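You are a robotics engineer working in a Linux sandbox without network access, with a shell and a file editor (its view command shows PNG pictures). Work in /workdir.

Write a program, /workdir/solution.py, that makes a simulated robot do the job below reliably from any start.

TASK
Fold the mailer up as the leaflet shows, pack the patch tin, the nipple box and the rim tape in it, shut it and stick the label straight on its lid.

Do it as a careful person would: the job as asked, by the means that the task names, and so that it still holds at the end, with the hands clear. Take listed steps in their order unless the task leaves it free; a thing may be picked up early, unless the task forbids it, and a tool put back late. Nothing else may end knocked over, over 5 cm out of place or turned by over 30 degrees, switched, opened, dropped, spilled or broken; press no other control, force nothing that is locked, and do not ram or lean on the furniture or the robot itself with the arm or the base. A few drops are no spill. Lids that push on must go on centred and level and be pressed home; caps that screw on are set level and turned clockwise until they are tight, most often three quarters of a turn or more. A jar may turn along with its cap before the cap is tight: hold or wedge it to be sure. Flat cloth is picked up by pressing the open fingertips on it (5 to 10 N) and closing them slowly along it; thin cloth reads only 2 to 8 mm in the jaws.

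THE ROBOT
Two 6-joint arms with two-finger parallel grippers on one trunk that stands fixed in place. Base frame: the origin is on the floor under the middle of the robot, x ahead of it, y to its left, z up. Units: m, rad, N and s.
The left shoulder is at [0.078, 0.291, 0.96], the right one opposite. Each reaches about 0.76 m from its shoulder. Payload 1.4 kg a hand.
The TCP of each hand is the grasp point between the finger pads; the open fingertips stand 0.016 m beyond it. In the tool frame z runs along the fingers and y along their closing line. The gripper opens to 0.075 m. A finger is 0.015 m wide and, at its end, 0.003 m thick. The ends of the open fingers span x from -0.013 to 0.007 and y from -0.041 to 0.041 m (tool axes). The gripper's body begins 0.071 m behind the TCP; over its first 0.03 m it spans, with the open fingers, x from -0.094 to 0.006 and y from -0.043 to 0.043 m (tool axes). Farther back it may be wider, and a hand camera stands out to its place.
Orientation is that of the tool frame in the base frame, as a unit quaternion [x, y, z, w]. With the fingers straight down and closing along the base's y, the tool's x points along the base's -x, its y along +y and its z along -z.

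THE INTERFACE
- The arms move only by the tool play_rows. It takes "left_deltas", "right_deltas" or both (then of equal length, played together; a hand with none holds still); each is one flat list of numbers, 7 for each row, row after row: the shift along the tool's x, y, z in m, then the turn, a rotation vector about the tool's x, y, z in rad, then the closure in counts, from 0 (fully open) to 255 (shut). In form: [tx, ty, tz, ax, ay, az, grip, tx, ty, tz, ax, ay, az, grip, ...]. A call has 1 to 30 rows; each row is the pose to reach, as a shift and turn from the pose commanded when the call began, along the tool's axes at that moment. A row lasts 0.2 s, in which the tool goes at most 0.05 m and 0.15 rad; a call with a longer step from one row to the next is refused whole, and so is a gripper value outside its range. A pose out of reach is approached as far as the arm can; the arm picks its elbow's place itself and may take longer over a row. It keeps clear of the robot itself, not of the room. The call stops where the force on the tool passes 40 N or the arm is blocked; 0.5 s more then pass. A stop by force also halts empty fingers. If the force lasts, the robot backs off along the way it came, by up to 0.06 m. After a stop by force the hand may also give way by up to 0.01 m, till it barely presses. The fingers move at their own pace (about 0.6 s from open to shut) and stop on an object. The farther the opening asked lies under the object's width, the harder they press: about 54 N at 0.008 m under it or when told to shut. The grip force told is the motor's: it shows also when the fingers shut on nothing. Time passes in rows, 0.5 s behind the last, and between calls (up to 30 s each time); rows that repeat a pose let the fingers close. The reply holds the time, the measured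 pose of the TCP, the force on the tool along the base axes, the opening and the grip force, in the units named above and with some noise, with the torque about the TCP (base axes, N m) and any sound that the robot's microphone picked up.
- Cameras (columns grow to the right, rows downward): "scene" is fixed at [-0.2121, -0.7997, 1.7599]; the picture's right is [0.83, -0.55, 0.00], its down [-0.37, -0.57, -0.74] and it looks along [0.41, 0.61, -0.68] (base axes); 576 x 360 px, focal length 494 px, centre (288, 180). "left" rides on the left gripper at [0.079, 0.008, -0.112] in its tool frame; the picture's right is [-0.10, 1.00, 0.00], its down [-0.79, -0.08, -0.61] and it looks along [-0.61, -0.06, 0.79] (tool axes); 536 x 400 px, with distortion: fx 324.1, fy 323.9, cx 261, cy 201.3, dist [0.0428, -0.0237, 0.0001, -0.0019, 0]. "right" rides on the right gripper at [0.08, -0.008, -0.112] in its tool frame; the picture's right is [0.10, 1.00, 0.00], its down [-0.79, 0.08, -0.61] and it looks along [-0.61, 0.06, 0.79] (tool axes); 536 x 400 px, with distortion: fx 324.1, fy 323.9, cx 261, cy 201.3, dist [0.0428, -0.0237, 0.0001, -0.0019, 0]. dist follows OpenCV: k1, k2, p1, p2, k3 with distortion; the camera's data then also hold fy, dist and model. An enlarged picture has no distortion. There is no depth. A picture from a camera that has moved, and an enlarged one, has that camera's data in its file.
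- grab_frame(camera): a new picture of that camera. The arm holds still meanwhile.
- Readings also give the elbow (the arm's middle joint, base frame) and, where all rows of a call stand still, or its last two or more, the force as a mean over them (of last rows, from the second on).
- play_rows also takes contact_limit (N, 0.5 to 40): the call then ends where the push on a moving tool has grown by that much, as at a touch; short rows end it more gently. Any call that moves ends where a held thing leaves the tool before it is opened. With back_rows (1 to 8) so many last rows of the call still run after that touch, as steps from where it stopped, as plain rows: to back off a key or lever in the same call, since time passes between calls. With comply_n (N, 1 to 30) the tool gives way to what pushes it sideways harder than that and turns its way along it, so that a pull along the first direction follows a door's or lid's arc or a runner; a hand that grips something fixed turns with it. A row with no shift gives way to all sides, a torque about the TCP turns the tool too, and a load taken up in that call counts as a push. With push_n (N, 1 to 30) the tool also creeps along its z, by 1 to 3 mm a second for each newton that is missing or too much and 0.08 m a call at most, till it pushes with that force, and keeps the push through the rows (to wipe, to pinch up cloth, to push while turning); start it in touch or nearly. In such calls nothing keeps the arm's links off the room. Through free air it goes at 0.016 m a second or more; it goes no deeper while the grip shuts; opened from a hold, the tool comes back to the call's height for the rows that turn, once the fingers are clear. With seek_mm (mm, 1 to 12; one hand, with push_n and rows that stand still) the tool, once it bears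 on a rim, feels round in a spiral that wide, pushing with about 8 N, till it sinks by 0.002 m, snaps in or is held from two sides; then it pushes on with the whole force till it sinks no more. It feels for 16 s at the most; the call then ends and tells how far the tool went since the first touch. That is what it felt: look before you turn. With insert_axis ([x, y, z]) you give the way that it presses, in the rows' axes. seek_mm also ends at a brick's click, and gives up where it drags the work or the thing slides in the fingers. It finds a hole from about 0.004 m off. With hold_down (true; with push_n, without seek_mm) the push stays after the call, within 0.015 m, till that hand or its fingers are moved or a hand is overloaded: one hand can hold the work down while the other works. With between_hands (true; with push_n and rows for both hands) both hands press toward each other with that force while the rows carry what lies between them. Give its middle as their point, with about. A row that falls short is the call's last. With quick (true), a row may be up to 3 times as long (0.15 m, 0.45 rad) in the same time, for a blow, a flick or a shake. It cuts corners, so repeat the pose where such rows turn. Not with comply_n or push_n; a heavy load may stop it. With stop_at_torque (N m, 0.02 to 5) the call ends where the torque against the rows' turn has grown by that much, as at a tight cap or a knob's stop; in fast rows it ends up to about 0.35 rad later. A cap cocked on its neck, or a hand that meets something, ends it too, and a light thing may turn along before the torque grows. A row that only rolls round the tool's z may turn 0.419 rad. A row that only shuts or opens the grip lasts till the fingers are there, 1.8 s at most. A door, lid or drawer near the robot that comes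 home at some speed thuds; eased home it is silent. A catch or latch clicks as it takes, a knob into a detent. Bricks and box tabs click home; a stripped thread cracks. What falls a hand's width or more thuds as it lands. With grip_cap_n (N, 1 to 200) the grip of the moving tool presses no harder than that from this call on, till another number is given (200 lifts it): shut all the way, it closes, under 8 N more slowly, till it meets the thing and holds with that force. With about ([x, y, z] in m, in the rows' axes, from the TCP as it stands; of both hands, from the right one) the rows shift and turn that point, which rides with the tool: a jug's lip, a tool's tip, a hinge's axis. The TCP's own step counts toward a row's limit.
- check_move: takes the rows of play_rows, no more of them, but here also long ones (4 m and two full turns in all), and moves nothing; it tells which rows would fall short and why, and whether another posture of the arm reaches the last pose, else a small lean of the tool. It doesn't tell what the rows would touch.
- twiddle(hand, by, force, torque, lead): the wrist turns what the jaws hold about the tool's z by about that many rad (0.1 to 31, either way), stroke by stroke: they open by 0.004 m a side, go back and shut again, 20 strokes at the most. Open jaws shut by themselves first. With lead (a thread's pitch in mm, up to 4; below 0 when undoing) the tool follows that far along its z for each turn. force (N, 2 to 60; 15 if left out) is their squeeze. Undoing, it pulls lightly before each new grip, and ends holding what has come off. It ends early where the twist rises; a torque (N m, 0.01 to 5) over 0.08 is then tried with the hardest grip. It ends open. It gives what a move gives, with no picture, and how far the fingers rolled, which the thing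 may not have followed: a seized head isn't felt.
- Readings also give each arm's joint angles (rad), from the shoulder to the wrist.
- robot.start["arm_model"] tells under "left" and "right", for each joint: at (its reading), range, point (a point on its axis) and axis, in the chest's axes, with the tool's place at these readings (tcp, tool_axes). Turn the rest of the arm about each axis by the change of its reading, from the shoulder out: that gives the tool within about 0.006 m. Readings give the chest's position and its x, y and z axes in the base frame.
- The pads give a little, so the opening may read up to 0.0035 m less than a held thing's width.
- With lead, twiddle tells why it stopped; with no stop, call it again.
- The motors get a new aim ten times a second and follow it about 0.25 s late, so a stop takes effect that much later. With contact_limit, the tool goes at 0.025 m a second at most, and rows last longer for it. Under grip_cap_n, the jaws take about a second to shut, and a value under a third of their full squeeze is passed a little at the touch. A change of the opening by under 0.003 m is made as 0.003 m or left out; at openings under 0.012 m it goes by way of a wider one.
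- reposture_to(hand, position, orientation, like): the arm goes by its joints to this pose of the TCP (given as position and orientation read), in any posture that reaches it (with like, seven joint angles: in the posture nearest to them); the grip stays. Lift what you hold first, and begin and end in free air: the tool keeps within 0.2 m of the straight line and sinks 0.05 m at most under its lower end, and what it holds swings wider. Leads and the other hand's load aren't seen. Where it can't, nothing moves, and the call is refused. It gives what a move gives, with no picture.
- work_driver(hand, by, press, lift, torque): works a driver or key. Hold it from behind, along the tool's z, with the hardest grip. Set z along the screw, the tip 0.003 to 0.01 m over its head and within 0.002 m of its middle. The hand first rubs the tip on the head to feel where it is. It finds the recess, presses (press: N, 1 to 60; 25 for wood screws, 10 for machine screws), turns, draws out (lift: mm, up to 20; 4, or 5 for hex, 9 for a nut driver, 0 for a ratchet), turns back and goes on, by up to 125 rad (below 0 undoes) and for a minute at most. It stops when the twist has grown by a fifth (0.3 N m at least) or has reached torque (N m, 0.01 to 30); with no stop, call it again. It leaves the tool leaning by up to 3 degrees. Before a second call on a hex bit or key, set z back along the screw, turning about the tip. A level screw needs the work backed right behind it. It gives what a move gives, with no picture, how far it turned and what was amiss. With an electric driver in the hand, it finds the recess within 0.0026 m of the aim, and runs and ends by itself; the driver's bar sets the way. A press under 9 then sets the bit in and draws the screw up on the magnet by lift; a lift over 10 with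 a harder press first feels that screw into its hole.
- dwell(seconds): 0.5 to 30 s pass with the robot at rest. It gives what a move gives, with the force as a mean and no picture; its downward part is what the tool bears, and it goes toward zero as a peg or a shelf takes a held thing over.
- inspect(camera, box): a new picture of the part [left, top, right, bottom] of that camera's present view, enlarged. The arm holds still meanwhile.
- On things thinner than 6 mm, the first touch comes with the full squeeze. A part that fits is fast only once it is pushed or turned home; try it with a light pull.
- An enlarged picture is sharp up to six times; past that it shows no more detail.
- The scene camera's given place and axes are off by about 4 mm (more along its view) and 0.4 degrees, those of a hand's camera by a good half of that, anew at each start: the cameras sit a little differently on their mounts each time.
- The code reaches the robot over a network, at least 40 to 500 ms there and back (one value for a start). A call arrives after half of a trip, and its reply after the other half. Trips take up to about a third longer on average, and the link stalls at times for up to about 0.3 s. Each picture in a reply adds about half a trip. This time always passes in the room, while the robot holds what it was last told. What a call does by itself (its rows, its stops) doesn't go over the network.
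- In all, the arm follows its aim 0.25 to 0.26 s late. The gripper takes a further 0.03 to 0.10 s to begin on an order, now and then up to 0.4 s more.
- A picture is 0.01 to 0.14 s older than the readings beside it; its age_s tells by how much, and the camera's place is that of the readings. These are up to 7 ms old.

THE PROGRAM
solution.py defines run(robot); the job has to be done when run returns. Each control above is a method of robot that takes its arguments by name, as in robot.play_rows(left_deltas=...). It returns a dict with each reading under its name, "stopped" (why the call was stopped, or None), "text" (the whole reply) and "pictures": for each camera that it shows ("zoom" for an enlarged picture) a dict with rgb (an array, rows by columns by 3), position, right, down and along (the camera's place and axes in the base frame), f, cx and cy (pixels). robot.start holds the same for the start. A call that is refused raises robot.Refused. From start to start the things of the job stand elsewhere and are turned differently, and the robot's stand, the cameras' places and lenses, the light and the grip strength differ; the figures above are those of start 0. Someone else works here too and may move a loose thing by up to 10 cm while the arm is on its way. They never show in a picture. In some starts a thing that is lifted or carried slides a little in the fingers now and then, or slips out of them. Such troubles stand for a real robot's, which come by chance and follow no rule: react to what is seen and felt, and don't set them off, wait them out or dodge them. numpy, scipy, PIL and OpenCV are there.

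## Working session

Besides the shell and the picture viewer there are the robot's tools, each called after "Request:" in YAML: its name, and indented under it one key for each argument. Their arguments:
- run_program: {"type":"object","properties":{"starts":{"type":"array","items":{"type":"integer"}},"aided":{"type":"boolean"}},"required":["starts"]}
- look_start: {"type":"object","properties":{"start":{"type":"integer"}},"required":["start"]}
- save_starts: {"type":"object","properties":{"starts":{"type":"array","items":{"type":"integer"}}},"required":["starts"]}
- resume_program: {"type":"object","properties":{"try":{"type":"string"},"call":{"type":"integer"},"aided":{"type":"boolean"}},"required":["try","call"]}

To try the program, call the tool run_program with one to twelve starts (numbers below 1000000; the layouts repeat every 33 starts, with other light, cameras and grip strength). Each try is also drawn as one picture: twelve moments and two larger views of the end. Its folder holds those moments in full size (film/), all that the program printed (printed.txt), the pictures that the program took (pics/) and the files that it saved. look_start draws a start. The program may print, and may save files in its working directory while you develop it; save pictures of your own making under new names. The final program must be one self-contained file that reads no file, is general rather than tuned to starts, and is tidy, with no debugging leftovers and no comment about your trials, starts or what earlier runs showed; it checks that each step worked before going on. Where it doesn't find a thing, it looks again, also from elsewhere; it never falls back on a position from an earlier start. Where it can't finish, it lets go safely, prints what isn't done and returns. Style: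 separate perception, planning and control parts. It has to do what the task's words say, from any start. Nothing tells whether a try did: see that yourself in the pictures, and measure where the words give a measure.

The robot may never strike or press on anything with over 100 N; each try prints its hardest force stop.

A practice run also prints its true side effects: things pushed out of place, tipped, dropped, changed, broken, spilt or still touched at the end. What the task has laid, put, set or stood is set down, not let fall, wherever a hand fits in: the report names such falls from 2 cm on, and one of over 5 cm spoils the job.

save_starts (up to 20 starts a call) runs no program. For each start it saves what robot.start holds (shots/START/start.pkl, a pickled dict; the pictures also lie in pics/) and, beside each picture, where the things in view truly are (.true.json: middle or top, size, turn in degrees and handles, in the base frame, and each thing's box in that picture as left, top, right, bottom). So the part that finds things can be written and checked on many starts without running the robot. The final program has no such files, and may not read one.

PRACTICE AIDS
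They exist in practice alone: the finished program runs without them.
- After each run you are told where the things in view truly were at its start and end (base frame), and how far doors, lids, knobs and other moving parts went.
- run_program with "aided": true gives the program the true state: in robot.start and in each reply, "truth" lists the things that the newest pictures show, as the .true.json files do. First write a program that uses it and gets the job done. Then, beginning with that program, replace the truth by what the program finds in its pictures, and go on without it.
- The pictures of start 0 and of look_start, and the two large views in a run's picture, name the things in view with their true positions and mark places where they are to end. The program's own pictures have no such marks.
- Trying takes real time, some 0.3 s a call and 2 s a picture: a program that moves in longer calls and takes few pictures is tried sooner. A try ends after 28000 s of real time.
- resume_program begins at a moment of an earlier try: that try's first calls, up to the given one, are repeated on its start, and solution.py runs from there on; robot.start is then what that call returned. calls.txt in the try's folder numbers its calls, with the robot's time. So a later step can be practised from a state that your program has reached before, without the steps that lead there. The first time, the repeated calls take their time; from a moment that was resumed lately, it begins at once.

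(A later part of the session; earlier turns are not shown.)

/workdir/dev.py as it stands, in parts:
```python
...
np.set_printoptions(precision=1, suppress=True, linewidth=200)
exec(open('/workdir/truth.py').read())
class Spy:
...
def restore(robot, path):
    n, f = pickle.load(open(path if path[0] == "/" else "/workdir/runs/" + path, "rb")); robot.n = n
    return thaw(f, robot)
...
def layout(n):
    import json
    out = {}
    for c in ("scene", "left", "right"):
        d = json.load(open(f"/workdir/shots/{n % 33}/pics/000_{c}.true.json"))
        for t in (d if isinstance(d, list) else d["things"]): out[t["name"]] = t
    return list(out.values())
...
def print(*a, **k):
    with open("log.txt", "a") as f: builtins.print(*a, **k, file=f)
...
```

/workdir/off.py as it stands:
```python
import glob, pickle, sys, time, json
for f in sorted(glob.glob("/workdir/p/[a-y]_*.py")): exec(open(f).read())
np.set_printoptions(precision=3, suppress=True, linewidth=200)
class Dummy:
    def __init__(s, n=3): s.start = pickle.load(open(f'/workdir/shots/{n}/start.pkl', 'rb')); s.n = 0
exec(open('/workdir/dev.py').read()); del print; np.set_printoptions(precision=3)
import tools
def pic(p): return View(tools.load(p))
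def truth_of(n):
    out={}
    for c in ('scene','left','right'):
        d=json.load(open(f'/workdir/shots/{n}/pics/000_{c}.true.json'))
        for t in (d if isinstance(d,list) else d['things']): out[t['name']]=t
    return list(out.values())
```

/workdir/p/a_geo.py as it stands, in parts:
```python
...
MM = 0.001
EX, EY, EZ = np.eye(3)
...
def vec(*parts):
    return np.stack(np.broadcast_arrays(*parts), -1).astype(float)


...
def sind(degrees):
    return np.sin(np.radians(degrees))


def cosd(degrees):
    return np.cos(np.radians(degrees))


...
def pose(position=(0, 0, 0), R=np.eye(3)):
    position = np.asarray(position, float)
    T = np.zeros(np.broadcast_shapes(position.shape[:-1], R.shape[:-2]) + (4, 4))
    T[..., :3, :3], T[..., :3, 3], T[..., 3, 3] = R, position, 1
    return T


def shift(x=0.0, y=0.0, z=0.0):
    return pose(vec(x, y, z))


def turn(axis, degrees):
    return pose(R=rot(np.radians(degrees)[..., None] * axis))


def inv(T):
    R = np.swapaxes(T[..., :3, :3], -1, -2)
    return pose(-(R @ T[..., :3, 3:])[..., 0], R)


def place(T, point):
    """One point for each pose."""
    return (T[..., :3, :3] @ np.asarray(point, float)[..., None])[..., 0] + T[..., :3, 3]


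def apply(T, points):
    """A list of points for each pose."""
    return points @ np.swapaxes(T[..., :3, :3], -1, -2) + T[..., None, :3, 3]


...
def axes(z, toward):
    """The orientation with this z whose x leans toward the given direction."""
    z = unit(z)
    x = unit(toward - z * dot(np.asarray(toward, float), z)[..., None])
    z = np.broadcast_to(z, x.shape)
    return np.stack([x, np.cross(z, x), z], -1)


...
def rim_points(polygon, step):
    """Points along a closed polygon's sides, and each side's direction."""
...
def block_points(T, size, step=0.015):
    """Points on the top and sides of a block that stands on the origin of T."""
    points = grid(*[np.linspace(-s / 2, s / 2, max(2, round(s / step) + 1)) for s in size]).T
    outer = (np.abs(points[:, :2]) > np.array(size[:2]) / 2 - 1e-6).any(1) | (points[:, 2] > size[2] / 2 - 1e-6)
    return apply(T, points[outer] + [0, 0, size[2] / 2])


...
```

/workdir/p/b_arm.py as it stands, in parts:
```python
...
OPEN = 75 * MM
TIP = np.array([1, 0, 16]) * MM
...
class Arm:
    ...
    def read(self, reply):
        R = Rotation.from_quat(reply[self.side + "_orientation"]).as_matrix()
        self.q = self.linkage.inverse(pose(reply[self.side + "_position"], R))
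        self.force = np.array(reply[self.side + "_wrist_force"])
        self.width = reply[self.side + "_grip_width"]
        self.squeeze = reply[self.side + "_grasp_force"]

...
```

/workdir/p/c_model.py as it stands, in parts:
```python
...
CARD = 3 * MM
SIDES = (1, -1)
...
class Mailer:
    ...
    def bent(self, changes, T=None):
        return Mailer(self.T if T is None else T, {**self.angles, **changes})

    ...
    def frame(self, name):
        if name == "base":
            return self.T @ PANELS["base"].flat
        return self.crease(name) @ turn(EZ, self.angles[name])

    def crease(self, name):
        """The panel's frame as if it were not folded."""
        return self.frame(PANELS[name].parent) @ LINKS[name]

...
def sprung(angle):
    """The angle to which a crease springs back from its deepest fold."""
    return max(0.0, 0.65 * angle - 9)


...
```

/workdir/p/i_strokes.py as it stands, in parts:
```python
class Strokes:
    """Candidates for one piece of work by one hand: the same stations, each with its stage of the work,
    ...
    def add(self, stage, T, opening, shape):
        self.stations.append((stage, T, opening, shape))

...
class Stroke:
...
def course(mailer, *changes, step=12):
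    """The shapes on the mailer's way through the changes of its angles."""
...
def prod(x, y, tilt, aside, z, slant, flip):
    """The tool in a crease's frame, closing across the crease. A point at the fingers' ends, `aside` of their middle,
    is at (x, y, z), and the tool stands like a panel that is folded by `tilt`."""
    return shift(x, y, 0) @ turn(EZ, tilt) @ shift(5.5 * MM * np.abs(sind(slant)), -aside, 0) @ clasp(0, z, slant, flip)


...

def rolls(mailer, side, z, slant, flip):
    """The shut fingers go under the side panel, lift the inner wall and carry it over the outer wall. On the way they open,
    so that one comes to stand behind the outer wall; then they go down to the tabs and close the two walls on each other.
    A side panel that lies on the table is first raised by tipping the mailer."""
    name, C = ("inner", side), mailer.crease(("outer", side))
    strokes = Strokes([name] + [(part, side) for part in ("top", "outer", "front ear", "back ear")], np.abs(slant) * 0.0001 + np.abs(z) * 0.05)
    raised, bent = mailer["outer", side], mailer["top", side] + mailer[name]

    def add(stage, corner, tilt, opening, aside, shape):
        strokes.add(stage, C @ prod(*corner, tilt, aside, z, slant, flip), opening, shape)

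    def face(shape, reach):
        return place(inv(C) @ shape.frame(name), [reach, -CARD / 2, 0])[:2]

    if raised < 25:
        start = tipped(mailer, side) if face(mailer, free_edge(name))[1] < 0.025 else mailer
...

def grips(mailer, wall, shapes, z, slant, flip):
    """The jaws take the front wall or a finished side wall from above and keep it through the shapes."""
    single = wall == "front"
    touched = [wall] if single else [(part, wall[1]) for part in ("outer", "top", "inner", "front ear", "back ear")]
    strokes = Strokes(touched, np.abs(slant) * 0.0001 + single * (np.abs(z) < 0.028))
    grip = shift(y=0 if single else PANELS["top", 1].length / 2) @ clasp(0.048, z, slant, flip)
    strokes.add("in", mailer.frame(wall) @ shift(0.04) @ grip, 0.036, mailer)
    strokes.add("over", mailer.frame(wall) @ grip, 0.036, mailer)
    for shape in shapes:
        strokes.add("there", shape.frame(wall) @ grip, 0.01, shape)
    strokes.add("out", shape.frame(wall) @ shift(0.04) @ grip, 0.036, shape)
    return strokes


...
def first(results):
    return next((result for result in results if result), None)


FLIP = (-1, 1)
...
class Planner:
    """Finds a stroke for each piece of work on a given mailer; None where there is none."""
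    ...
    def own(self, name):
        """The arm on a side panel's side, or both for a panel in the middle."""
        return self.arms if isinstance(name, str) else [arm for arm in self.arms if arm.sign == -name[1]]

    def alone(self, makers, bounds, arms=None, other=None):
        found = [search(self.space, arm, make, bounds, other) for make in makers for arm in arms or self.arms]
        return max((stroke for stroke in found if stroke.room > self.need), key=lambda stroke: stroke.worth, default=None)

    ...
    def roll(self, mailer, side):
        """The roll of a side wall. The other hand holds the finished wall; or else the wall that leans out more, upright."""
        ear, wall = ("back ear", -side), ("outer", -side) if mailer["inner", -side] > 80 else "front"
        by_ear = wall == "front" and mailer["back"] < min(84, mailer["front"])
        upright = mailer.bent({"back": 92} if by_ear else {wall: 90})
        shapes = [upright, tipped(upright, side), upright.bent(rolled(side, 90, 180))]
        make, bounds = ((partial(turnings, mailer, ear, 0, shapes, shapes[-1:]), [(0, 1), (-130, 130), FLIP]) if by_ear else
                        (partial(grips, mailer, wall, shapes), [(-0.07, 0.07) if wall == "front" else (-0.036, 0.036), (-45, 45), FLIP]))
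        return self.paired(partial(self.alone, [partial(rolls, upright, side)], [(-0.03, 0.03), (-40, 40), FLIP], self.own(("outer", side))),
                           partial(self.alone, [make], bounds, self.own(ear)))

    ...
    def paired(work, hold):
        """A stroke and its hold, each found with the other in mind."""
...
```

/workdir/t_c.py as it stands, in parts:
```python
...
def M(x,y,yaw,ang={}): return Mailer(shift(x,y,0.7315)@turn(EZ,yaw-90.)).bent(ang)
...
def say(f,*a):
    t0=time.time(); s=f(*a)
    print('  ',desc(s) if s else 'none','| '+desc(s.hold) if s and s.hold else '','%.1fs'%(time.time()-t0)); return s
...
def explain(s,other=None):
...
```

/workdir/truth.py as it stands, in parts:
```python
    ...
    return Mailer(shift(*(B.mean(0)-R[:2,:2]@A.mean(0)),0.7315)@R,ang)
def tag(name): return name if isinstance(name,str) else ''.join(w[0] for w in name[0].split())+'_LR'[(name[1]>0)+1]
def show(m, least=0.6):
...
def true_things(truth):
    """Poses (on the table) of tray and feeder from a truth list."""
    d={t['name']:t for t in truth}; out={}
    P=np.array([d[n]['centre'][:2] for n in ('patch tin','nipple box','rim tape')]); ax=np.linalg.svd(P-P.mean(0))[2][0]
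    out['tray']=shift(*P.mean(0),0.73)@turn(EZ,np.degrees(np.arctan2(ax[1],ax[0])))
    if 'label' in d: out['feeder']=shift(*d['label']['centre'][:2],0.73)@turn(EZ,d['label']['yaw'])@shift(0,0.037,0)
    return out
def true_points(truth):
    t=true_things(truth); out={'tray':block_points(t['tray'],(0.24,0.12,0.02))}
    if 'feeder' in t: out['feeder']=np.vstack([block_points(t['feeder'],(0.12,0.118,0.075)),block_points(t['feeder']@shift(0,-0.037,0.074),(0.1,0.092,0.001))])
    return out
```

View /workdir/v/a.png

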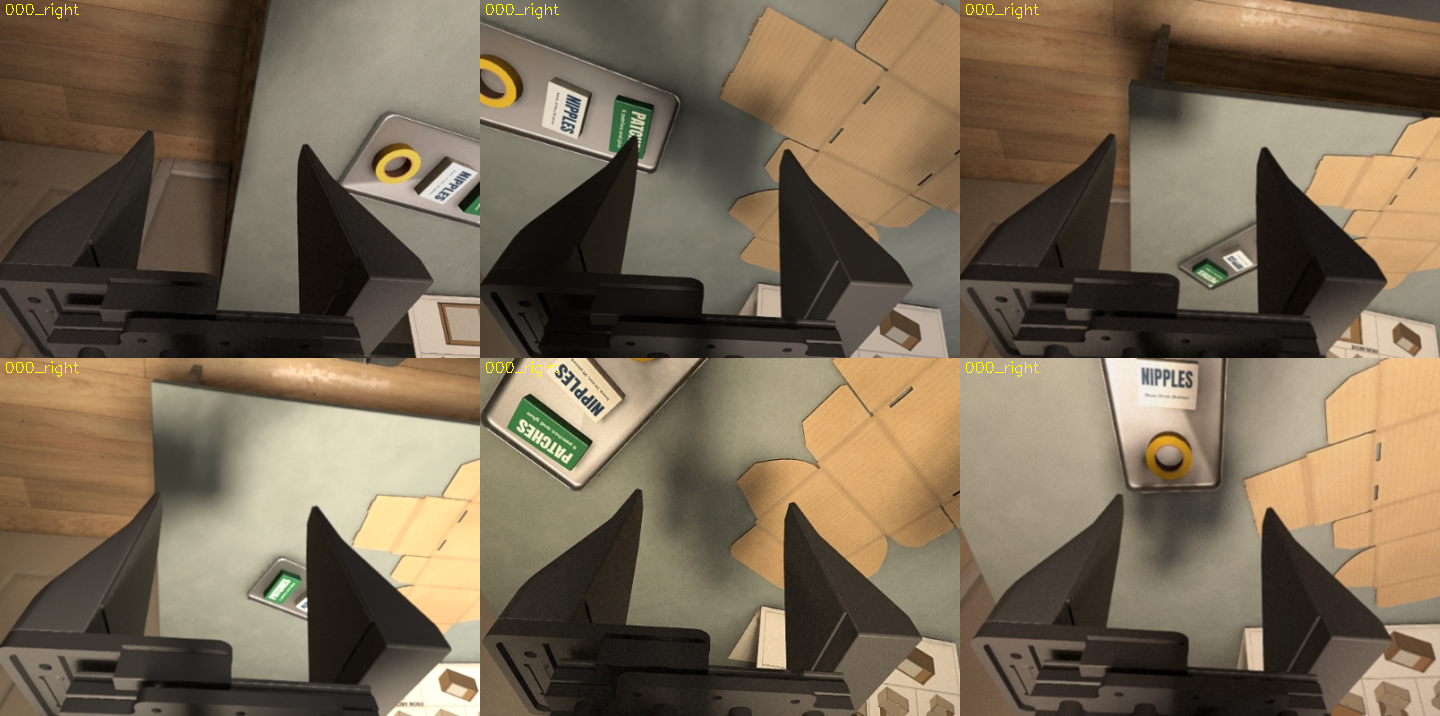

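```bash
cd /workdir && cat >> p/c_model.py <<'E'


# ---------------------------------------------------------------- model of the spares

class Spare:
    """A thing to pack. Its frame T stands under its middle, with x along its length.
    Its slot is a place in the mailer, where the jaws hold it along the mailer's x, turned by `spin` from its own x."""

    def __init__(self, name, size, slot, spin, nudge=0):
        self.name, self.size, self.slot, self.spin, self.nudge = name, np.array(size) * MM, shift(*np.array(slot) * MM, CARD / 2), spin, nudge * MM
        self.round = size[0] == size[1]
        angle = np.arange(0, 360, 15)
        self.outline = (vec(cosd(angle), sind(angle)) if self.round else np.array([(1, 1), (-1, 1), (-1, -1), (1, -1)])) * self.size[:2] / 2
        self.T = None

    def points(self):
        rim = rim_points(self.outline, 0.008)[0]
        return apply(self.T, np.vstack([vec(*(share * rim).T, z) for share, z in ((1, 0.004), (1, self.size[2]), (0.5, self.size[2]))]))


def spares():
    return [Spare("rim tape", (52, 52, 16), (27, 26), 0, -5), Spare("nipple box", (58, 40, 17), (24, -23), 0, -5),
            Spare("patch tin", (70, 42, 16), (-41, 4), 90)]
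E
python3 - <<'E'
p='/workdir/p/i_strokes.py'; s=open(p).read()
a=s.index('def grips(')
s=s[:a]+'''def crimps(mailer, name, angle, z, slant, flip):
    """The open jaws come from the side, behind a wing. One finger pushes it forward and over, till the other stands
    behind the lid; then they close the wing on the lid as far as the angle."""
    C, strokes = mailer.crease(name), Strokes([name, "lid", "flap"], np.abs(z) * 0.1)
    for fold in (-12, *np.arange(15, 126, 22), 143, angle):
        shape = mailer.bent({name: max(mailer[name] + fold * (fold < 0), fold)})
        if fold < 0 or fold > mailer[name]:
            x, y = outer_face(shape, C, name, 0.043)
            opening = y + CARD / 2 if fold > 130 else 0.058
            T = C @ prod(x, y, 0, opening / 2 + 0.003 * (shape[name] < 90), z, slant, flip)
            if fold < 0:
                strokes.add("in", T @ shift(z=-0.04), opening, mailer)
            strokes.add("over", T, opening, shape if fold > 0 else mailer)
    strokes.add("out", T @ shift(z=-0.085), 0.058, mailer.bent({name: sprung(angle) - 3}))
    return strokes


def tucks(mailer, z, slant, flip):
    """One fingertip leads the creased flap down and the lid with it; the other comes to bear on the lid, and together they
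    bend the flap till it passes behind the front wall. Then the first lets go and the second pushes the lid shut."""
    C, strokes = mailer.crease("lid"), Strokes(["lid", "flap"], np.abs(z) * 0.2 + np.abs(slant) * 0.0002)
    for lid, flap, tilt in ((0, 0, 0), (12, 68, 0), (20, 80, 0), (29, 96, 0), (36, 111, 2), (48, 113, 12), (63, 110, 25)):
        shape = mailer.bent({"lid": max(lid, mailer["lid"]), "flap": max(flap, mailer["flap"])})
        corner, normal = outer_face(shape, C, "flap", 0.038), vec(-sind(shape["lid"]), cosd(shape["lid"]))
        opening = (normal @ corner + CARD / 2) / cosd(shape["lid"] - tilt) + 0.0008 * max(0, 90 - flap)
        T = C @ prod(*corner, tilt, min(opening, OPEN) / 2, z, slant, flip)
        if not lid:
            strokes.add("in", shift(z=0.03) @ T, OPEN, mailer)
        strokes.add("over", T, min(opening, OPEN), shape)
    reach = (corner + opening * vec(sind(tilt), -cosd(tilt))) @ vec(cosd(lid), sind(lid))
    for lid, flap, tilt in ((66, 104, 24), (78, 97, 12), (90, 90, 0)):
        shape = mailer.bent({"lid": lid, "flap": flap})
        T = C @ prod(*outer_face(shape, C, "lid", reach), tilt, -OPEN / 2, z, slant, flip)
        strokes.add("shut", T, OPEN, shape)
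    strokes.add("out", shift(z=0.04) @ T, OPEN, shape)
    return strokes


def carries(mailer, spare, goal, spins, spin, along, slant, lean, tilt):
    """The jaws take a spare across its sides, turned by one of the `spins` from its x, and set it down at the goal, where they
    close along x and the hand leans toward -y. They may lean aside as they take it, and tilt it on an edge as they set it down."""
    spin = spin if spare.round else np.array(spins)[(spin / 360 * len(spins)).astype(int) % len(spins)]
    width = np.where(spin % 180 == 0, *spare.size[:2])
    R = axes(vec(0, sind(slant), -cosd(slant)), -EY)
    height = 0.004 + 0.0055 * sind(slant) + width / 2 * np.abs(sind(lean))
    grip, wide = shift(z=height) @ pose(vec(0, along, 0) - R @ TIP, R), min(OPEN, spare.size[1 if spins == (90, 270) else 0] + 0.018)
    pick = spare.T @ turn(EZ, spin) @ shift(z=height) @ turn(EY, lean) @ shift(z=-height) @ grip
    edge = shift(np.sign(tilt) * width / 2)
    down = goal @ edge @ turn(EY, tilt) @ inv(edge) @ grip
    nudge, rise = pose(spare.nudge * goal[:3, 1]), shift(z=0.095)
    strokes = Strokes([None], 0.0003 * np.abs(lean) + 0.00015 * np.abs(tilt) + 0.2 * np.abs(along) + 0.0003 * (slant - 35).clip(0))
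    for stage, T, opening in (("in", shift(z=0.045) @ pick, wide), ("pick", pick, wide), ("lift", rise @ pick, width.max()),
                              ("above", pose(-0.04 * goal[:3, 1]) @ rise @ down, width.max()), ("down", rise @ nudge @ down, width.max()),
                              ("down", shift(z=0.05) @ nudge @ down, width.max()), ("down", shift(z=0.004) @ nudge @ down, width.max()),
                              ("set", down, width.max() + 0.005), ("out", rise @ down, width.max() + 0.005)):
        strokes.add(stage, T, opening, mailer)
    return strokes


'''+s[a:]
s=s.replace('''def rolls(mailer''','''def outer_face(mailer, C, name, reach):
    """Where a panel's outer face is, so far from its crease, in the cross-section that a crease's frame C has."""
    return place(inv(C) @ mailer.frame(name), [reach, -CARD / 2, 0])[:2]


def rolls(mailer''')
s=s.replace('''        return place(inv(C) @ shape.frame(name), [reach, -CARD / 2, 0])[:2]

    if raised''','''        return outer_face(shape, C, name, reach)

    if raised''')
s+='''
    def braced(self, mailer, work, arm):
        """The stroke that `work` finds for an arm, while the other hand holds the finished box by a wall."""
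        helper, = (other for other in self.arms if other is not arm)
        walls = [partial(grips, mailer, wall, [mailer.bent({wall: 90})]) for wall in ("front", ("outer", -helper.sign))]
        return self.paired(partial(work, [arm]), partial(self.alone, walls, [(-0.07, 0.07), (-50, 50), FLIP], [helper]))

    def crimp(self, mailer, wing, angle):
        work = partial(self.alone, [partial(crimps, mailer, wing, angle)], [(-0.015, 0.015), (-60, 60), FLIP])
        return self.braced(mailer, work, *self.own(wing))

    def flap_fold(self, mailer):
        shapes = course(mailer, {"flap": 104})
        work = partial(self.alone, [partial(turnings, mailer, "flap", 0, shapes, course(shapes[-1], {"flap": 58}))], [(0, 1), (-75, 75), FLIP])
        return first(self.braced(mailer, work, arm) for arm in self.arms)

    def tuck(self, mailer):
        return self.alone([partial(tucks, mailer)], [(-0.03, 0.03), (-35, 35), FLIP])

    def move_spare(self, mailer, spare, goal, spins):
        return self.alone([partial(carries, mailer, spare, goal, spins)], [(0, 360), (-0.008, 0.008) if not spare.round else (0, 0), (0, 55), (-12, 12), (-13, 13)])

    def pack(self, mailer, spare):
        """The lid gives way easily, so the hand may graze it."""
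        return self.move_spare(mailer.bent({"lid": mailer["lid"] - 7}), spare, mailer.T @ spare.slot, (spare.spin, spare.spin + 180))
'''
s=s.replace('''    strokes = Strokes(touched, np.abs(slant) * 0.0001 + single * (np.abs(z) < 0.028))
    grip = shift(y=0 if single''','''    strokes = Strokes(touched, np.abs(slant) * 0.0001 + ((np.abs(z) < 0.028) if single else (np.abs(z) > 0.04)))
    grip = shift(y=0 if single''')
s=s.replace('''[(-0.07, 0.07) if wall == "front" else (-0.036, 0.036), (-45, 45), FLIP]''','''[(-0.07, 0.07), (-45, 45), FLIP]''')
open(p,'w').write(s)
p='/workdir/truth.py'; s=open(p).read()
s=s.replace("def tag(name): return name if isinstance(name,str)","def tag(name): return str(name) if not isinstance(name,tuple)")
s=s.replace("out={'tray':block_points(t['tray'],(0.24,0.12,0.02))}","out={'tray':block_points(t['tray'],(0.24,0.12,0.02))}")
s+='''
def true_spares(truth):
    d={t['name']:t for t in truth}; out=spares()
    for sp in out: t=d[sp.name]; sp.T=shift(*t['centre'][:2],t['foot_top_z'][0])@turn(EZ,t['yaw'])
    return out
def tray_rim(truth):
    return apply(true_things(truth)['tray'],vec(*rim_points(np.array([(1,1),(-1,1),(-1,-1),(1,-1)])*[0.12,0.06],0.01)[0].T,0.012))
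'''
open(p,'w').write(s)
E
cat > t_e.py <<'E'
exec(open('/workdir/t_c.py').read())
b=restore(Dummy(),'049_start15/roll2.pkl'); L,R=b.rig.arms; PL=b.planner=Planner(b.space,b.rig.arms)
BOX={'front':88,'back':90,**{(k,s):v for s in SIDES for k,v in (('front ear',90),('back ear',90),('outer',90),('top',80),('inner',100))}}
W={('wing',1):92,('wing',-1):92}
if __name__=='__main__':
  b.space.things['tray']=tray_rim(layout(15)); SP=true_spares(layout(15))
  for P in [(0.38,-0.118,0),(0.38,0,0),(0.33,0,0),(0.42,0,0)]:
    print(P); m=M(*P,BOX)
    for sp in SP:
        s=say(PL.pack,m,sp)
        if s and P[1]: explain(s)
    say(PL.crimp,m,('wing',1),160); say(PL.crimp,m.bent({('wing',1):92}),('wing',-1),160)
    say(PL.flap_fold,m.bent(W)); say(PL.tuck,m.bent({**W,'flap':57}))
E
python3 t_e.py
```

```text
(0.38, -0.118, 0)
   right None [139, 0.0, 42, 2, -10] room 12  1.3s
    right None [139, 0.0, 42, 2, -10] room 12 cost 0.004 ['front@down6 12', 'lid@set7 12', 'iR@down6 15', 'tray@pick1 16']
   right None [71, 0.006, 18, -0.021, -5] room 9  0.9s
    right None [71, 0.006, 18, -0.021, -5] room 9 cost 0.002 ['lid@set7 9', 'front@down6 9', 'wR@set7 10', 'tray@pick1 17']
   right None [93, -0.004, 29, -3, 12] room 11  0.9s
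    right None [93, -0.004, 29, -3, 12] room 11 cost 0.003 ['front@set7 11', 'lid@down6 11', 'tray@pick1 11', 'iL@down5 18']
   right wR [-0.0, -38, -0.675] room 19 | left front [0.051, 15, 0.336] room 17 3.9s
   left wL [0.0, 17, -0.587] room 18 | right front [-0.044, -8, -0.366] room 12 2.9s
   none  1.5s
   right lid [-0.002, 11, -1] room 12  1.5s
(0.38, 0, 0)
   right None [340, 0.0, 42, 0.198, -10] room 11  1.0s
   right None [71, 0.006, 18, -0.021, -5] room 9  1.0s
   right None [93, -0.004, 29, -3, 12] room 11  0.9s
   right wR [0.0, -40, -0.508] room 18 | left front [0.051, 14, 0.243] room 16 4.0s
   left wL [0.0, 33, 0.118] room 17 | right front [0.028, -45, -0.254] room 17 3.8s
   none  1.6s
   right lid [0.004, 22, 0.9] room 11  1.3s
(0.33, 0, 0)
   right None [347, 0.0, 39, 0.503, -7] room 7  1.1s
   right None [0.0, 0.0, 15, 2, -3] room 8  0.8s
   right None [174, 0.002, 31, -3, 11] room 9  0.8s
   right wR [-0.0, -19, 0.228] room 17 | left front [0.048, 20, 0.305] room 16 3.9s
   left wL [0.007, 21, -0.494] room 16 | right front [-0.067, -4, -0.184] room 7 3.5s
   none  1.5s
   right lid [0.003, 12, 0.564] room 11  1.7s
(0.42, 0, 0)
   right None [340, 0.0, 42, 0.198, -10] room 11  1.2s
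   right None [71, 0.006, 18, -0.021, -5] room 9  1.1s
   right None [93, -0.004, 29, -3, 12] room 11  1.0s
   right wR [0.0, -30, -0.348] room 17 | left front [0.047, 20, 0.534] room 16 4.4s
   left wL [0.0, 41, 0.483] room 18 | right front [0.028, -43, -0.588] room 16 4.2s
   none  1.7s
   right lid [-0.003, 35, 0.395] room 11  1.2s
```

```bash
cd /workdir && ls && wc -l p/*.py dev.py && cat b.sh lg.sh && cat p/a_geo.py p/b_arm.py p/c_model.py
```

```text
__pycache__
an1.py
an2.py
an3.py
an4.py
an5.py
an6.py
b.sh
calall.pkl
dev.py
geo.py
hs.py
lg.sh
off.py
outl.py
p
pics
recal.py
rect.py
runs
shots
solution.py
src
start0
sv.py
t1.py
t_b.py
t_body.py
t_body2.py
t_c.py
t_d.py
t_e.py
t_find.py
t_look.py
t_meet.py
t_meet2.py
tools.py
top.py
truth.py
v
x
   165 p/a_geo.py
   151 p/b_arm.py
   128 p/c_model.py
   146 p/d_space.py
   107 p/e_rig.py
   325 p/f_see.py
    44 p/g_eyes.py
    57 p/h_plan.py
   494 p/i_strokes.py
    74 p/j_job.py
   167 p/k_fold.py
    42 p/l_steps.py
   119 dev.py
  2019 total
#!/bin/bash
cd /workdir; cat p/[a-y]_*.py dev.py "$@" > solution.py; python3 -m py_compile solution.py
#!/bin/bash
# lg.sh run start [filter]
for s in $2; do echo "== $1 start $s"; grep -v '^  File\|^    \|^Traceback\|^$' runs/$1_start$s/log.txt | grep -E "${3:-.}" | cut -c1-${4:-170}; done
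"""Folds a mailer, packs three spares in it, shuts it and labels it.

Parts: geometry, models (arm, mailer, free space), control, perception, planning, and the job itself.
Lengths are in metres; fold angles are in degrees, all other angles in radians.
"""
import contextlib
import itertools
from functools import partial

import cv2
import numpy as np
from scipy.spatial import cKDTree
from scipy.spatial.transform import Rotation

MM = 0.001
EX, EY, EZ = np.eye(3)


class Trouble(Exception):
    """A step did not work out."""


# ---------------------------------------------------------------- geometry (all of it takes arrays of things)

def vec(*parts):
    return np.stack(np.broadcast_arrays(*parts), -1).astype(float)


def dot(a, b):
    return np.sum(a * b, -1)


def norm(a):
    return np.linalg.norm(a, axis=-1)


def unit(a):
    return np.asarray(a, float) / (norm(a)[..., None] + 1e-12)


def sind(degrees):
    return np.sin(np.radians(degrees))


def cosd(degrees):
    return np.cos(np.radians(degrees))


def rot(turn):
    turn = np.asarray(turn, float)
    return Rotation.from_rotvec(turn.reshape(-1, 3)).as_matrix().reshape(turn.shape[:-1] + (3, 3))


def rotvec(R):
    return Rotation.from_matrix(R.reshape(-1, 3, 3)).as_rotvec().reshape(R.shape[:-2] + (3,))


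def pose(position=(0, 0, 0), R=np.eye(3)):
    position = np.asarray(position, float)
    T = np.zeros(np.broadcast_shapes(position.shape[:-1], R.shape[:-2]) + (4, 4))
    T[..., :3, :3], T[..., :3, 3], T[..., 3, 3] = R, position, 1
    return T


def shift(x=0.0, y=0.0, z=0.0):
    return pose(vec(x, y, z))


def turn(axis, degrees):
    return pose(R=rot(np.radians(degrees)[..., None] * axis))


def inv(T):
    R = np.swapaxes(T[..., :3, :3], -1, -2)
    return pose(-(R @ T[..., :3, 3:])[..., 0], R)


def place(T, point):
    """One point for each pose."""
    return (T[..., :3, :3] @ np.asarray(point, float)[..., None])[..., 0] + T[..., :3, 3]


def apply(T, points):
    """A list of points for each pose."""
    return points @ np.swapaxes(T[..., :3, :3], -1, -2) + T[..., None, :3, 3]


def twist(x):
    return pose(x[..., :3], rot(x[..., 3:]))


def untwist(T):
    return np.concatenate([T[..., :3, 3], rotvec(T[..., :3, :3])], -1)


def axes(z, toward):
    """The orientation with this z whose x leans toward the given direction."""
    z = unit(z)
    x = unit(toward - z * dot(np.asarray(toward, float), z)[..., None])
    z = np.broadcast_to(z, x.shape)
    return np.stack([x, np.cross(z, x), z], -1)


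def heading(T):
    return np.degrees(np.arctan2(T[..., 1, 0], T[..., 0, 0]))


def wrap(degrees, period=360):
    return (degrees + period / 2) % period - period / 2


def gap(A, B):
    """Distance and angle between poses."""
    x = untwist(inv(A) @ B)
    return norm(x[..., :3]), norm(x[..., 3:])


def blend(A, B, share):
    return A @ twist(np.asarray(share, float)[..., None] * untwist(inv(A) @ B))


def grid(*ranges):
    """All combinations of the values, as one array for each range."""
    return np.array(list(itertools.product(*ranges)), float).reshape(-1, len(ranges)).T


def rim_points(polygon, step):
    """Points along a closed polygon's sides, and each side's direction."""
    points, ways = [], []
    for a, b in zip(polygon, np.roll(polygon, -1, 0)):
        count = max(1, round(norm(b - a) / step))
        points += [a + (b - a) * (i + 0.5) / count for i in range(count)]
        ways += [unit(b - a)] * count
    return np.array(points), np.array(ways)


def inside(polygon, points):
    """Which of the plane points lie within the polygon."""
    result = np.zeros(points.shape[:-1], bool)
    x, y = points[..., 0], points[..., 1]
    for (ax, ay), (bx, by) in zip(polygon, np.roll(polygon, -1, 0)):
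        if ay != by:
            result ^= ((ay > y) != (by > y)) & (x < ax + (y - ay) * (bx - ax) / (by - ay))
    return result


def block_points(T, size, step=0.015):
    """Points on the top and sides of a block that stands on the origin of T."""
    points = grid(*[np.linspace(-s / 2, s / 2, max(2, round(s / step) + 1)) for s in size]).T
    outer = (np.abs(points[:, :2]) > np.array(size[:2]) / 2 - 1e-6).any(1) | (points[:, 2] > size[2] / 2 - 1e-6)
    return apply(T, points[outer] + [0, 0, size[2] / 2])


def settle(misses, x, soft, rounds=3):
    """Least squares that heeds misses beyond `soft` less and less; gives the solution and its misses."""
    for _ in range(rounds):
        miss = misses(x)
        J, step = np.stack([(misses(x + 1e-6 * e) - miss) / 1e-6 for e in np.eye(len(x))], 1), 0 * x
        weight = np.ones(len(miss))
        for _ in range(15):
            step = -np.linalg.solve((J.T * weight) @ J, J.T @ (weight * miss))
            weight = 1 / (1 + ((miss + J @ step) / soft) ** 2)
        x = x + step
    return x, misses(x)


# ---------------------------------------------------------------- model of the arms

JOINTS = [0, 1, 3, 4, 5, 6]
OPEN = 75 * MM
TIP = np.array([1, 0, 16]) * MM

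# An arm's errors: joint zeros, camera mount (shift, turn), foot shift, foot tilt.
ERROR_MEAN = np.array([0, -6, 5, 7, 0, 0, 0.3, 0, 3.4, 2, 1, 0, 4, 0, -1.5, 0, -17]) / 1000
ERROR_MIRRORED = np.array([-2, 0, 0, 0, 2, 5, 0, 0, 0, 0, 0, 0, 0, 0.7, 0, 10, 0]) / 1000
ERROR_SPREAD = np.array([15, 12, 10, 35, 40, 40, 2.2, 2.2, 2.7, 4, 4, 4, 4, 3, 3, 5, 5]) / 1000
FLEX = np.array([1.0, 0.2, 13.5, 15, -10]) / 1000
MASSES = np.array([1.2, 0.9, 0.4, 0.4, 0.8])
BONE_RADII = np.array([40, 40, 44, 38, 36, 32]) * MM
STIFFNESS = np.array([250, 220, 95, 18, 13, 10])


class Linkage:
    """Closed-form kinematics. Angles: swing, lift, elbow, wrist pitch, wrist side, roll."""

    def __init__(self, model, chest):
        points = apply(chest, np.array(model["point"])[JOINTS])
        ways = unit(np.array(model["axis"])[JOINTS] @ chest[:3, :3].T)
        u, _, vt = np.linalg.svd(np.array(model["tool_axes"]).T)
        tool = chest @ pose(model["tcp"], u @ vt)
        along = np.linalg.lstsq(np.stack([ways[4], -ways[5]], 1), points[5] - points[4], rcond=None)[0][0]
        wrist = points[4] + along * ways[4]
        self.wrist = place(inv(tool), wrist)
        self.foot = points[0]
        self.shoulder = np.array([norm((points[1] - points[0])[:2]), points[1][2]])
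        self.links = norm(np.array([points[2] - points[1], points[3] - points[2], wrist - points[3]]))
        mirror = np.sign(ways[0][2])
        signs = np.array([mirror, 1, 1, 1, mirror, mirror])
        zeros = np.array([0, 0, 0.24, -0.24, np.pi / 2, 0])
        self.limits = np.sort((np.array(model["range"])[JOINTS] - zeros[:, None]) * signs[:, None], 1)

    @staticmethod
    def plane(swing):
        ahead = vec(np.cos(swing), np.sin(swing), 0)
        return ahead, np.cross(EZ, ahead), lambda a: np.sin(a)[..., None] * ahead + np.cos(a)[..., None] * EZ

    def forward(self, q):
        """The tool's pose; the places of shoulder, elbow, knuckle and wrist; the axes of the last five joints."""
        ahead, left, along = self.plane(q[..., 0])
        pitches = np.cumsum(q[..., 1:4], -1)
        joints = [self.foot * [1, 1, 0] + self.shoulder[0] * ahead + self.shoulder[1] * EZ]
        for i in range(3):
            joints.append(joints[-1] + self.links[i] * along(pitches[..., i]))
        across = along(pitches[..., 2] + np.pi / 2)
        z = np.cos(q[..., 4:5]) * along(pitches[..., 2]) - np.sin(q[..., 4:5]) * left
        R = axes(z, np.cos(q[..., 5:]) * across + np.sin(q[..., 5:]) * np.cross(z, across))
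        return pose(joints[3] - R @ self.wrist, R), np.stack(joints, -2), np.stack([left, left, left, across, z], -2)

    def bones(self, q):
        """Both ends of upper arm, elbow, forearm, knuckle, wrist motor and hand motor; BONE_RADII tells how thick they are."""
        T, joints, ways = self.forward(q)
        shoulder, elbow, knuckle, wrist = np.moveaxis(joints, -2, 0)
        line = unit(knuckle - elbow)
        corner = elbow + 0.014 * line + 0.058 * np.cross(line, ways[..., 0, :])
        return (np.stack([shoulder, elbow, corner, knuckle, wrist, wrist], -2),
                np.stack([elbow, corner, knuckle, wrist, wrist - 0.07 * ways[..., 3, :], wrist + 0.05 * T[..., :3, 2]], -2))

    def inverse(self, T):
        """Angles for the poses; one that is too far gets an elbow angle below zero."""
        x, z, wrist = T[..., :3, 0], T[..., :3, 2], place(T, self.wrist)
        swing = np.arctan2(wrist[..., 1] - self.foot[1], wrist[..., 0] - self.foot[0])
        ahead, left, along = self.plane(swing)
        pitch = np.arctan2(dot(z, ahead), z[..., 2]) % (2 * np.pi)
        span = wrist - self.links[2] * along(pitch) - self.foot * [1, 1, 0] - self.shoulder[0] * ahead - self.shoulder[1] * EZ
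        upper, lower = self.links[:2]
        cosine = (dot(span, span) - upper ** 2 - lower ** 2) / (2 * upper * lower)
        elbow = np.arccos(np.clip(cosine, -1, 1))
        lift = (np.arctan2(dot(span, ahead), span[..., 2]) + 1) % (2 * np.pi) - 1
        lift = lift - np.arctan2(lower * np.sin(elbow), upper + lower * np.cos(elbow))
        across = along(pitch + np.pi / 2)
        return vec(swing, lift, elbow - np.maximum(cosine - 1, 0), pitch - lift - elbow,
                   -np.arcsin(np.clip(dot(z, left), -1, 1)), np.arctan2(dot(np.cross(across, x), z), dot(across, x)))

    def room(self, q):
        """How far (rad) the postures stay from the limits and from a stretched elbow or a wrist turned square."""
        room = np.minimum(q - self.limits[:, 0], self.limits[:, 1] - q)
        room[..., 2] = np.minimum(room[..., 2], (q[..., 2] - 0.25) / 2)
        room[..., 4] -= 0.15
        return room.min(-1)


class Arm:
    """One arm: what it was told, what it reads, and where its hand truly is."""

    def __init__(self, side, start):
        self.side = side
        self.sign = 1 if side == "left" else -1
        self.linkage = Linkage(start["arm_model"][side], pose(start["chest position"], np.array(start["chest axes"]).T))
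        self.errors = self.usual_errors()
        self.mount = None
        self.read(start)
        self.aim_q = self.q
        self.opening = OPEN
        self.trail = []

    def usual_errors(self):
        return ERROR_MEAN + self.sign * ERROR_MIRRORED

    def read(self, reply):
        R = Rotation.from_quat(reply[self.side + "_orientation"]).as_matrix()
        self.q = self.linkage.inverse(pose(reply[self.side + "_position"], R))
        self.force = np.array(reply[self.side + "_wrist_force"])
        self.width = reply[self.side + "_grip_width"]
        self.squeeze = reply[self.side + "_grasp_force"]

    def bend(self, q, errors):
        """What the links' angles have beyond the motors' readings."""
        T, joints, ways = self.linkage.forward(q)
        hand = place(T, self.linkage.wrist + [0.02, 0, 0.05])[..., None, :]
        centres = np.concatenate([(joints[..., :2, :] + joints[..., 1:3, :]) / 2, joints[..., 2:, :], hand], -2)
        moments = np.cumsum((centres * MASSES[:, None])[..., ::-1, :], -2)[..., ::-1, :]
        levers = moments - np.cumsum(MASSES[::-1])[::-1, None] * joints[..., [0, 1, 2, 3, 3], :]
        sag = FLEX * -9.81 * np.cross(ways, levers)[..., 2]
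        return errors[:6] + np.concatenate([0 * sag[..., :1], sag], -1)

    def footing(self, errors):
        R, foot = rot([errors[15], errors[16], 0]), self.linkage.foot
        return pose(foot - R @ foot + errors[12:15], R)

    def true(self, q, errors=None):
        errors = self.errors if errors is None else errors
        return self.footing(errors) @ self.linkage.forward(q + self.bend(q, errors))[0]

    def camera(self, q, errors=None):
        errors = self.errors if errors is None else errors
        return self.true(q, errors) @ self.mount @ twist(errors[6:12])

    def solve(self, T):
        """Motor angles that put the hand truly at the poses."""
        links = self.linkage.inverse(inv(self.footing(self.errors)) @ T)
        return links - self.bend(links, self.errors)

    def pushing(self, T, force, point=TIP):
        """The aims that make a point of the hand push with this force while it is held up at the poses."""
        q = self.solve(T)
        near = place(self.linkage.forward(q[..., None, :] + 1e-6 * np.eye(7, 6))[0], np.asarray(point)[..., None, :])
        return self.true(q + dot(near[..., :6, :] - near[..., 6:, :], np.asarray(force)[..., None, :]) / 1e-6 / STIFFNESS)

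    @property
    def at(self):
        return self.true(self.q)

    @property
    def aim(self):
        return self.true(self.aim_q)


# ---------------------------------------------------------------- model of the mailer
# Its frame: x to its right, y to its back, z up, from the middle of the base panel.
# A panel's frame: x from its crease outward, y out of its inner face, z along the crease.

CARD = 3 * MM
SIDES = (1, -1)


class Panel:
    def __init__(self, parent, crease, outward, outline):
        self.parent = parent
        out = vec(*outward, 0)
        self.flat = pose(vec(*crease, 0) * MM, np.stack([out, EZ, np.cross(out, EZ)], 1))
        shape = apply(inv(self.flat), vec(*np.array(outline).T, 0) * MM)[:, [0, 2]]
        self.shape = shape if cv2.contourArea(shape.astype(np.float32) * 1000, True) > 0 else shape[::-1]
        self.length, self.low, self.high = shape[:, 0].max(), shape[:, 1].min(), shape[:, 1].max()
        face = grid(np.arange(shape[:, 0].min() + 0.008, self.length, 0.012), np.arange(self.low + 0.008, self.high, 0.012)).T
        self.points = self.lift(np.vstack([rim_points(self.shape, 0.008)[0], face[inside(self.shape, face)]]))

    @staticmethod
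    def lift(points, height=0.0):
        return vec(points[..., 0], height, points[..., 1])


def cut_blank():
    """The die line in mm. Panels at the sides are named with their side: 1 right, -1 left."""
    def whole(half):
        return half + [(-x, y) for x, y in half[::-1] if x]

    panels = {
        "base": Panel(None, (0, 0), (1, 0), whole([(88.2, -56.5), (88.2, 56.5)])),
        "front": Panel("base", (0, -56.5), (0, -1),
                       whole([(84.8, -56.5), (84.8, -129.2), (11, -129.2), (9.3, -123.4), (5.3, -119.5), (0, -118.2)])),
        "back": Panel("base", (0, 56.5), (0, 1), whole([(84.8, 56.5), (84.8, 129.2)])),
        "lid": Panel("back", (0, 129.2), (0, 1), whole([(76.6, 129.2), (76.6, 237.5)])),
        "flap": Panel("lid", (0, 237.5), (0, 1),
                      whole([(71.9, 237.5), (71.9, 283), (70.5, 291), (65.4, 299), (58, 303.8), (50, 305.3)]))}
    ear = [(84.8, 60), (132, 60), (136, 64), (136, 111), (111, 125.2), (84.8, 127)]
    wing = [(76.6, 131.8), (87, 133.3), (94.2, 135.8), (107.5, 143), (117.5, 151.6), (129.2, 164.2), (139.5, 178.3),
            (139.5, 209.5), (76.6, 231.5)]
    strips = {"outer": [(88.2, 56.4), (93, 57.7), (161.3, 57.7)], "top": [(161.3, 53.5), (168, 53.3)],
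              "inner": [(168, 53.3), (237, 50.5), (237, 41), (239.5, 38.5), (239.5, 21), (237, 18.5)]}
    for side in SIDES:
        for wall, end in (("front", -1), ("back", 1)):
            panels[wall + " ear", side] = Panel(wall, (84.8 * side, 88 * end), (side, 0), np.array(ear) * [side, end])
        panels["wing", side] = Panel("lid", (76.6 * side, 194), (side, 0), np.array(wing) * [side, 1])
        parent = "base"
        for name, half in strips.items():
            outline = np.array(half + [(x, -y) for x, y in half[::-1]]) * [side, 1]
            panels[name, side] = Panel(parent, (half[0][0] * side, 0), (side, 0), outline)
            parent = name, side
    return panels


PANELS = cut_blank()
CREASES = list(PANELS)[1:]
SLOT = np.array([(78.6, 18.5), (78.6, 41), (83.4, 41), (83.4, 18.5)]) * MM
LINKS = {name: inv(PANELS[PANELS[name].parent].flat) @ PANELS[name].flat for name in CREASES}


class Mailer:
    """The mailer's pose and fold angles."""

    def __init__(self, T, angles=None):
        self.T = T
        self.angles = angles or dict.fromkeys(CREASES, 0.0)

    def __getitem__(self, name):
        return self.angles[name]

    def bent(self, changes, T=None):
        return Mailer(self.T if T is None else T, {**self.angles, **changes})

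    def frames(self):
        frames = {"base": self.T @ PANELS["base"].flat}
        for name in CREASES:
            frames[name] = frames[PANELS[name].parent] @ LINKS[name] @ turn(EZ, self.angles[name])
        return frames

    def frame(self, name):
        if name == "base":
            return self.T @ PANELS["base"].flat
        return self.crease(name) @ turn(EZ, self.angles[name])

    def crease(self, name):
        """The panel's frame as if it were not folded."""
        return self.frame(PANELS[name].parent) @ LINKS[name]

    def points(self):
        return self.parted([])[1]

    def parted(self, names):
        """Points on these panels, and points on all others."""
        points = {name: apply(frame, PANELS[name].points) for name, frame in self.frames().items()}
        return [np.vstack([np.zeros((0, 3))] + [P for name, P in points.items() if (name in names) == which]) for which in (True, False)]


def sprung(angle):
    """The angle to which a crease springs back from its deepest fold."""
    return max(0.0, 0.65 * angle - 9)


def kind(name):
    return name if isinstance(name, str) else name[0]


# ---------------------------------------------------------------- model of the spares

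class Spare:
    """A thing to pack. Its frame T stands under its middle, with x along its length.
    Its slot is a place in the mailer, where the jaws hold it along the mailer's x, turned by `spin` from its own x."""

    def __init__(self, name, size, slot, spin, nudge=0):
        self.name, self.size, self.slot, self.spin, self.nudge = name, np.array(size) * MM, shift(*np.array(slot) * MM, CARD / 2), spin, nudge * MM
        self.round = size[0] == size[1]
        angle = np.arange(0, 360, 15)
        self.outline = (vec(cosd(angle), sind(angle)) if self.round else np.array([(1, 1), (-1, 1), (-1, -1), (1, -1)])) * self.size[:2] / 2
        self.T = None

    def points(self):
        rim = rim_points(self.outline, 0.008)[0]
        return apply(self.T, np.vstack([vec(*(share * rim).T, z) for share, z in ((1, 0.004), (1, self.size[2]), (0.5, self.size[2]))]))


def spares():
    return [Spare("rim tape", (52, 52, 16), (27, 26), 0, -5), Spare("nipple box", (58, 40, 17), (24, -23), 0, -5),
            Spare("patch tin", (70, 42, 16), (-41, 4), 90)]
```

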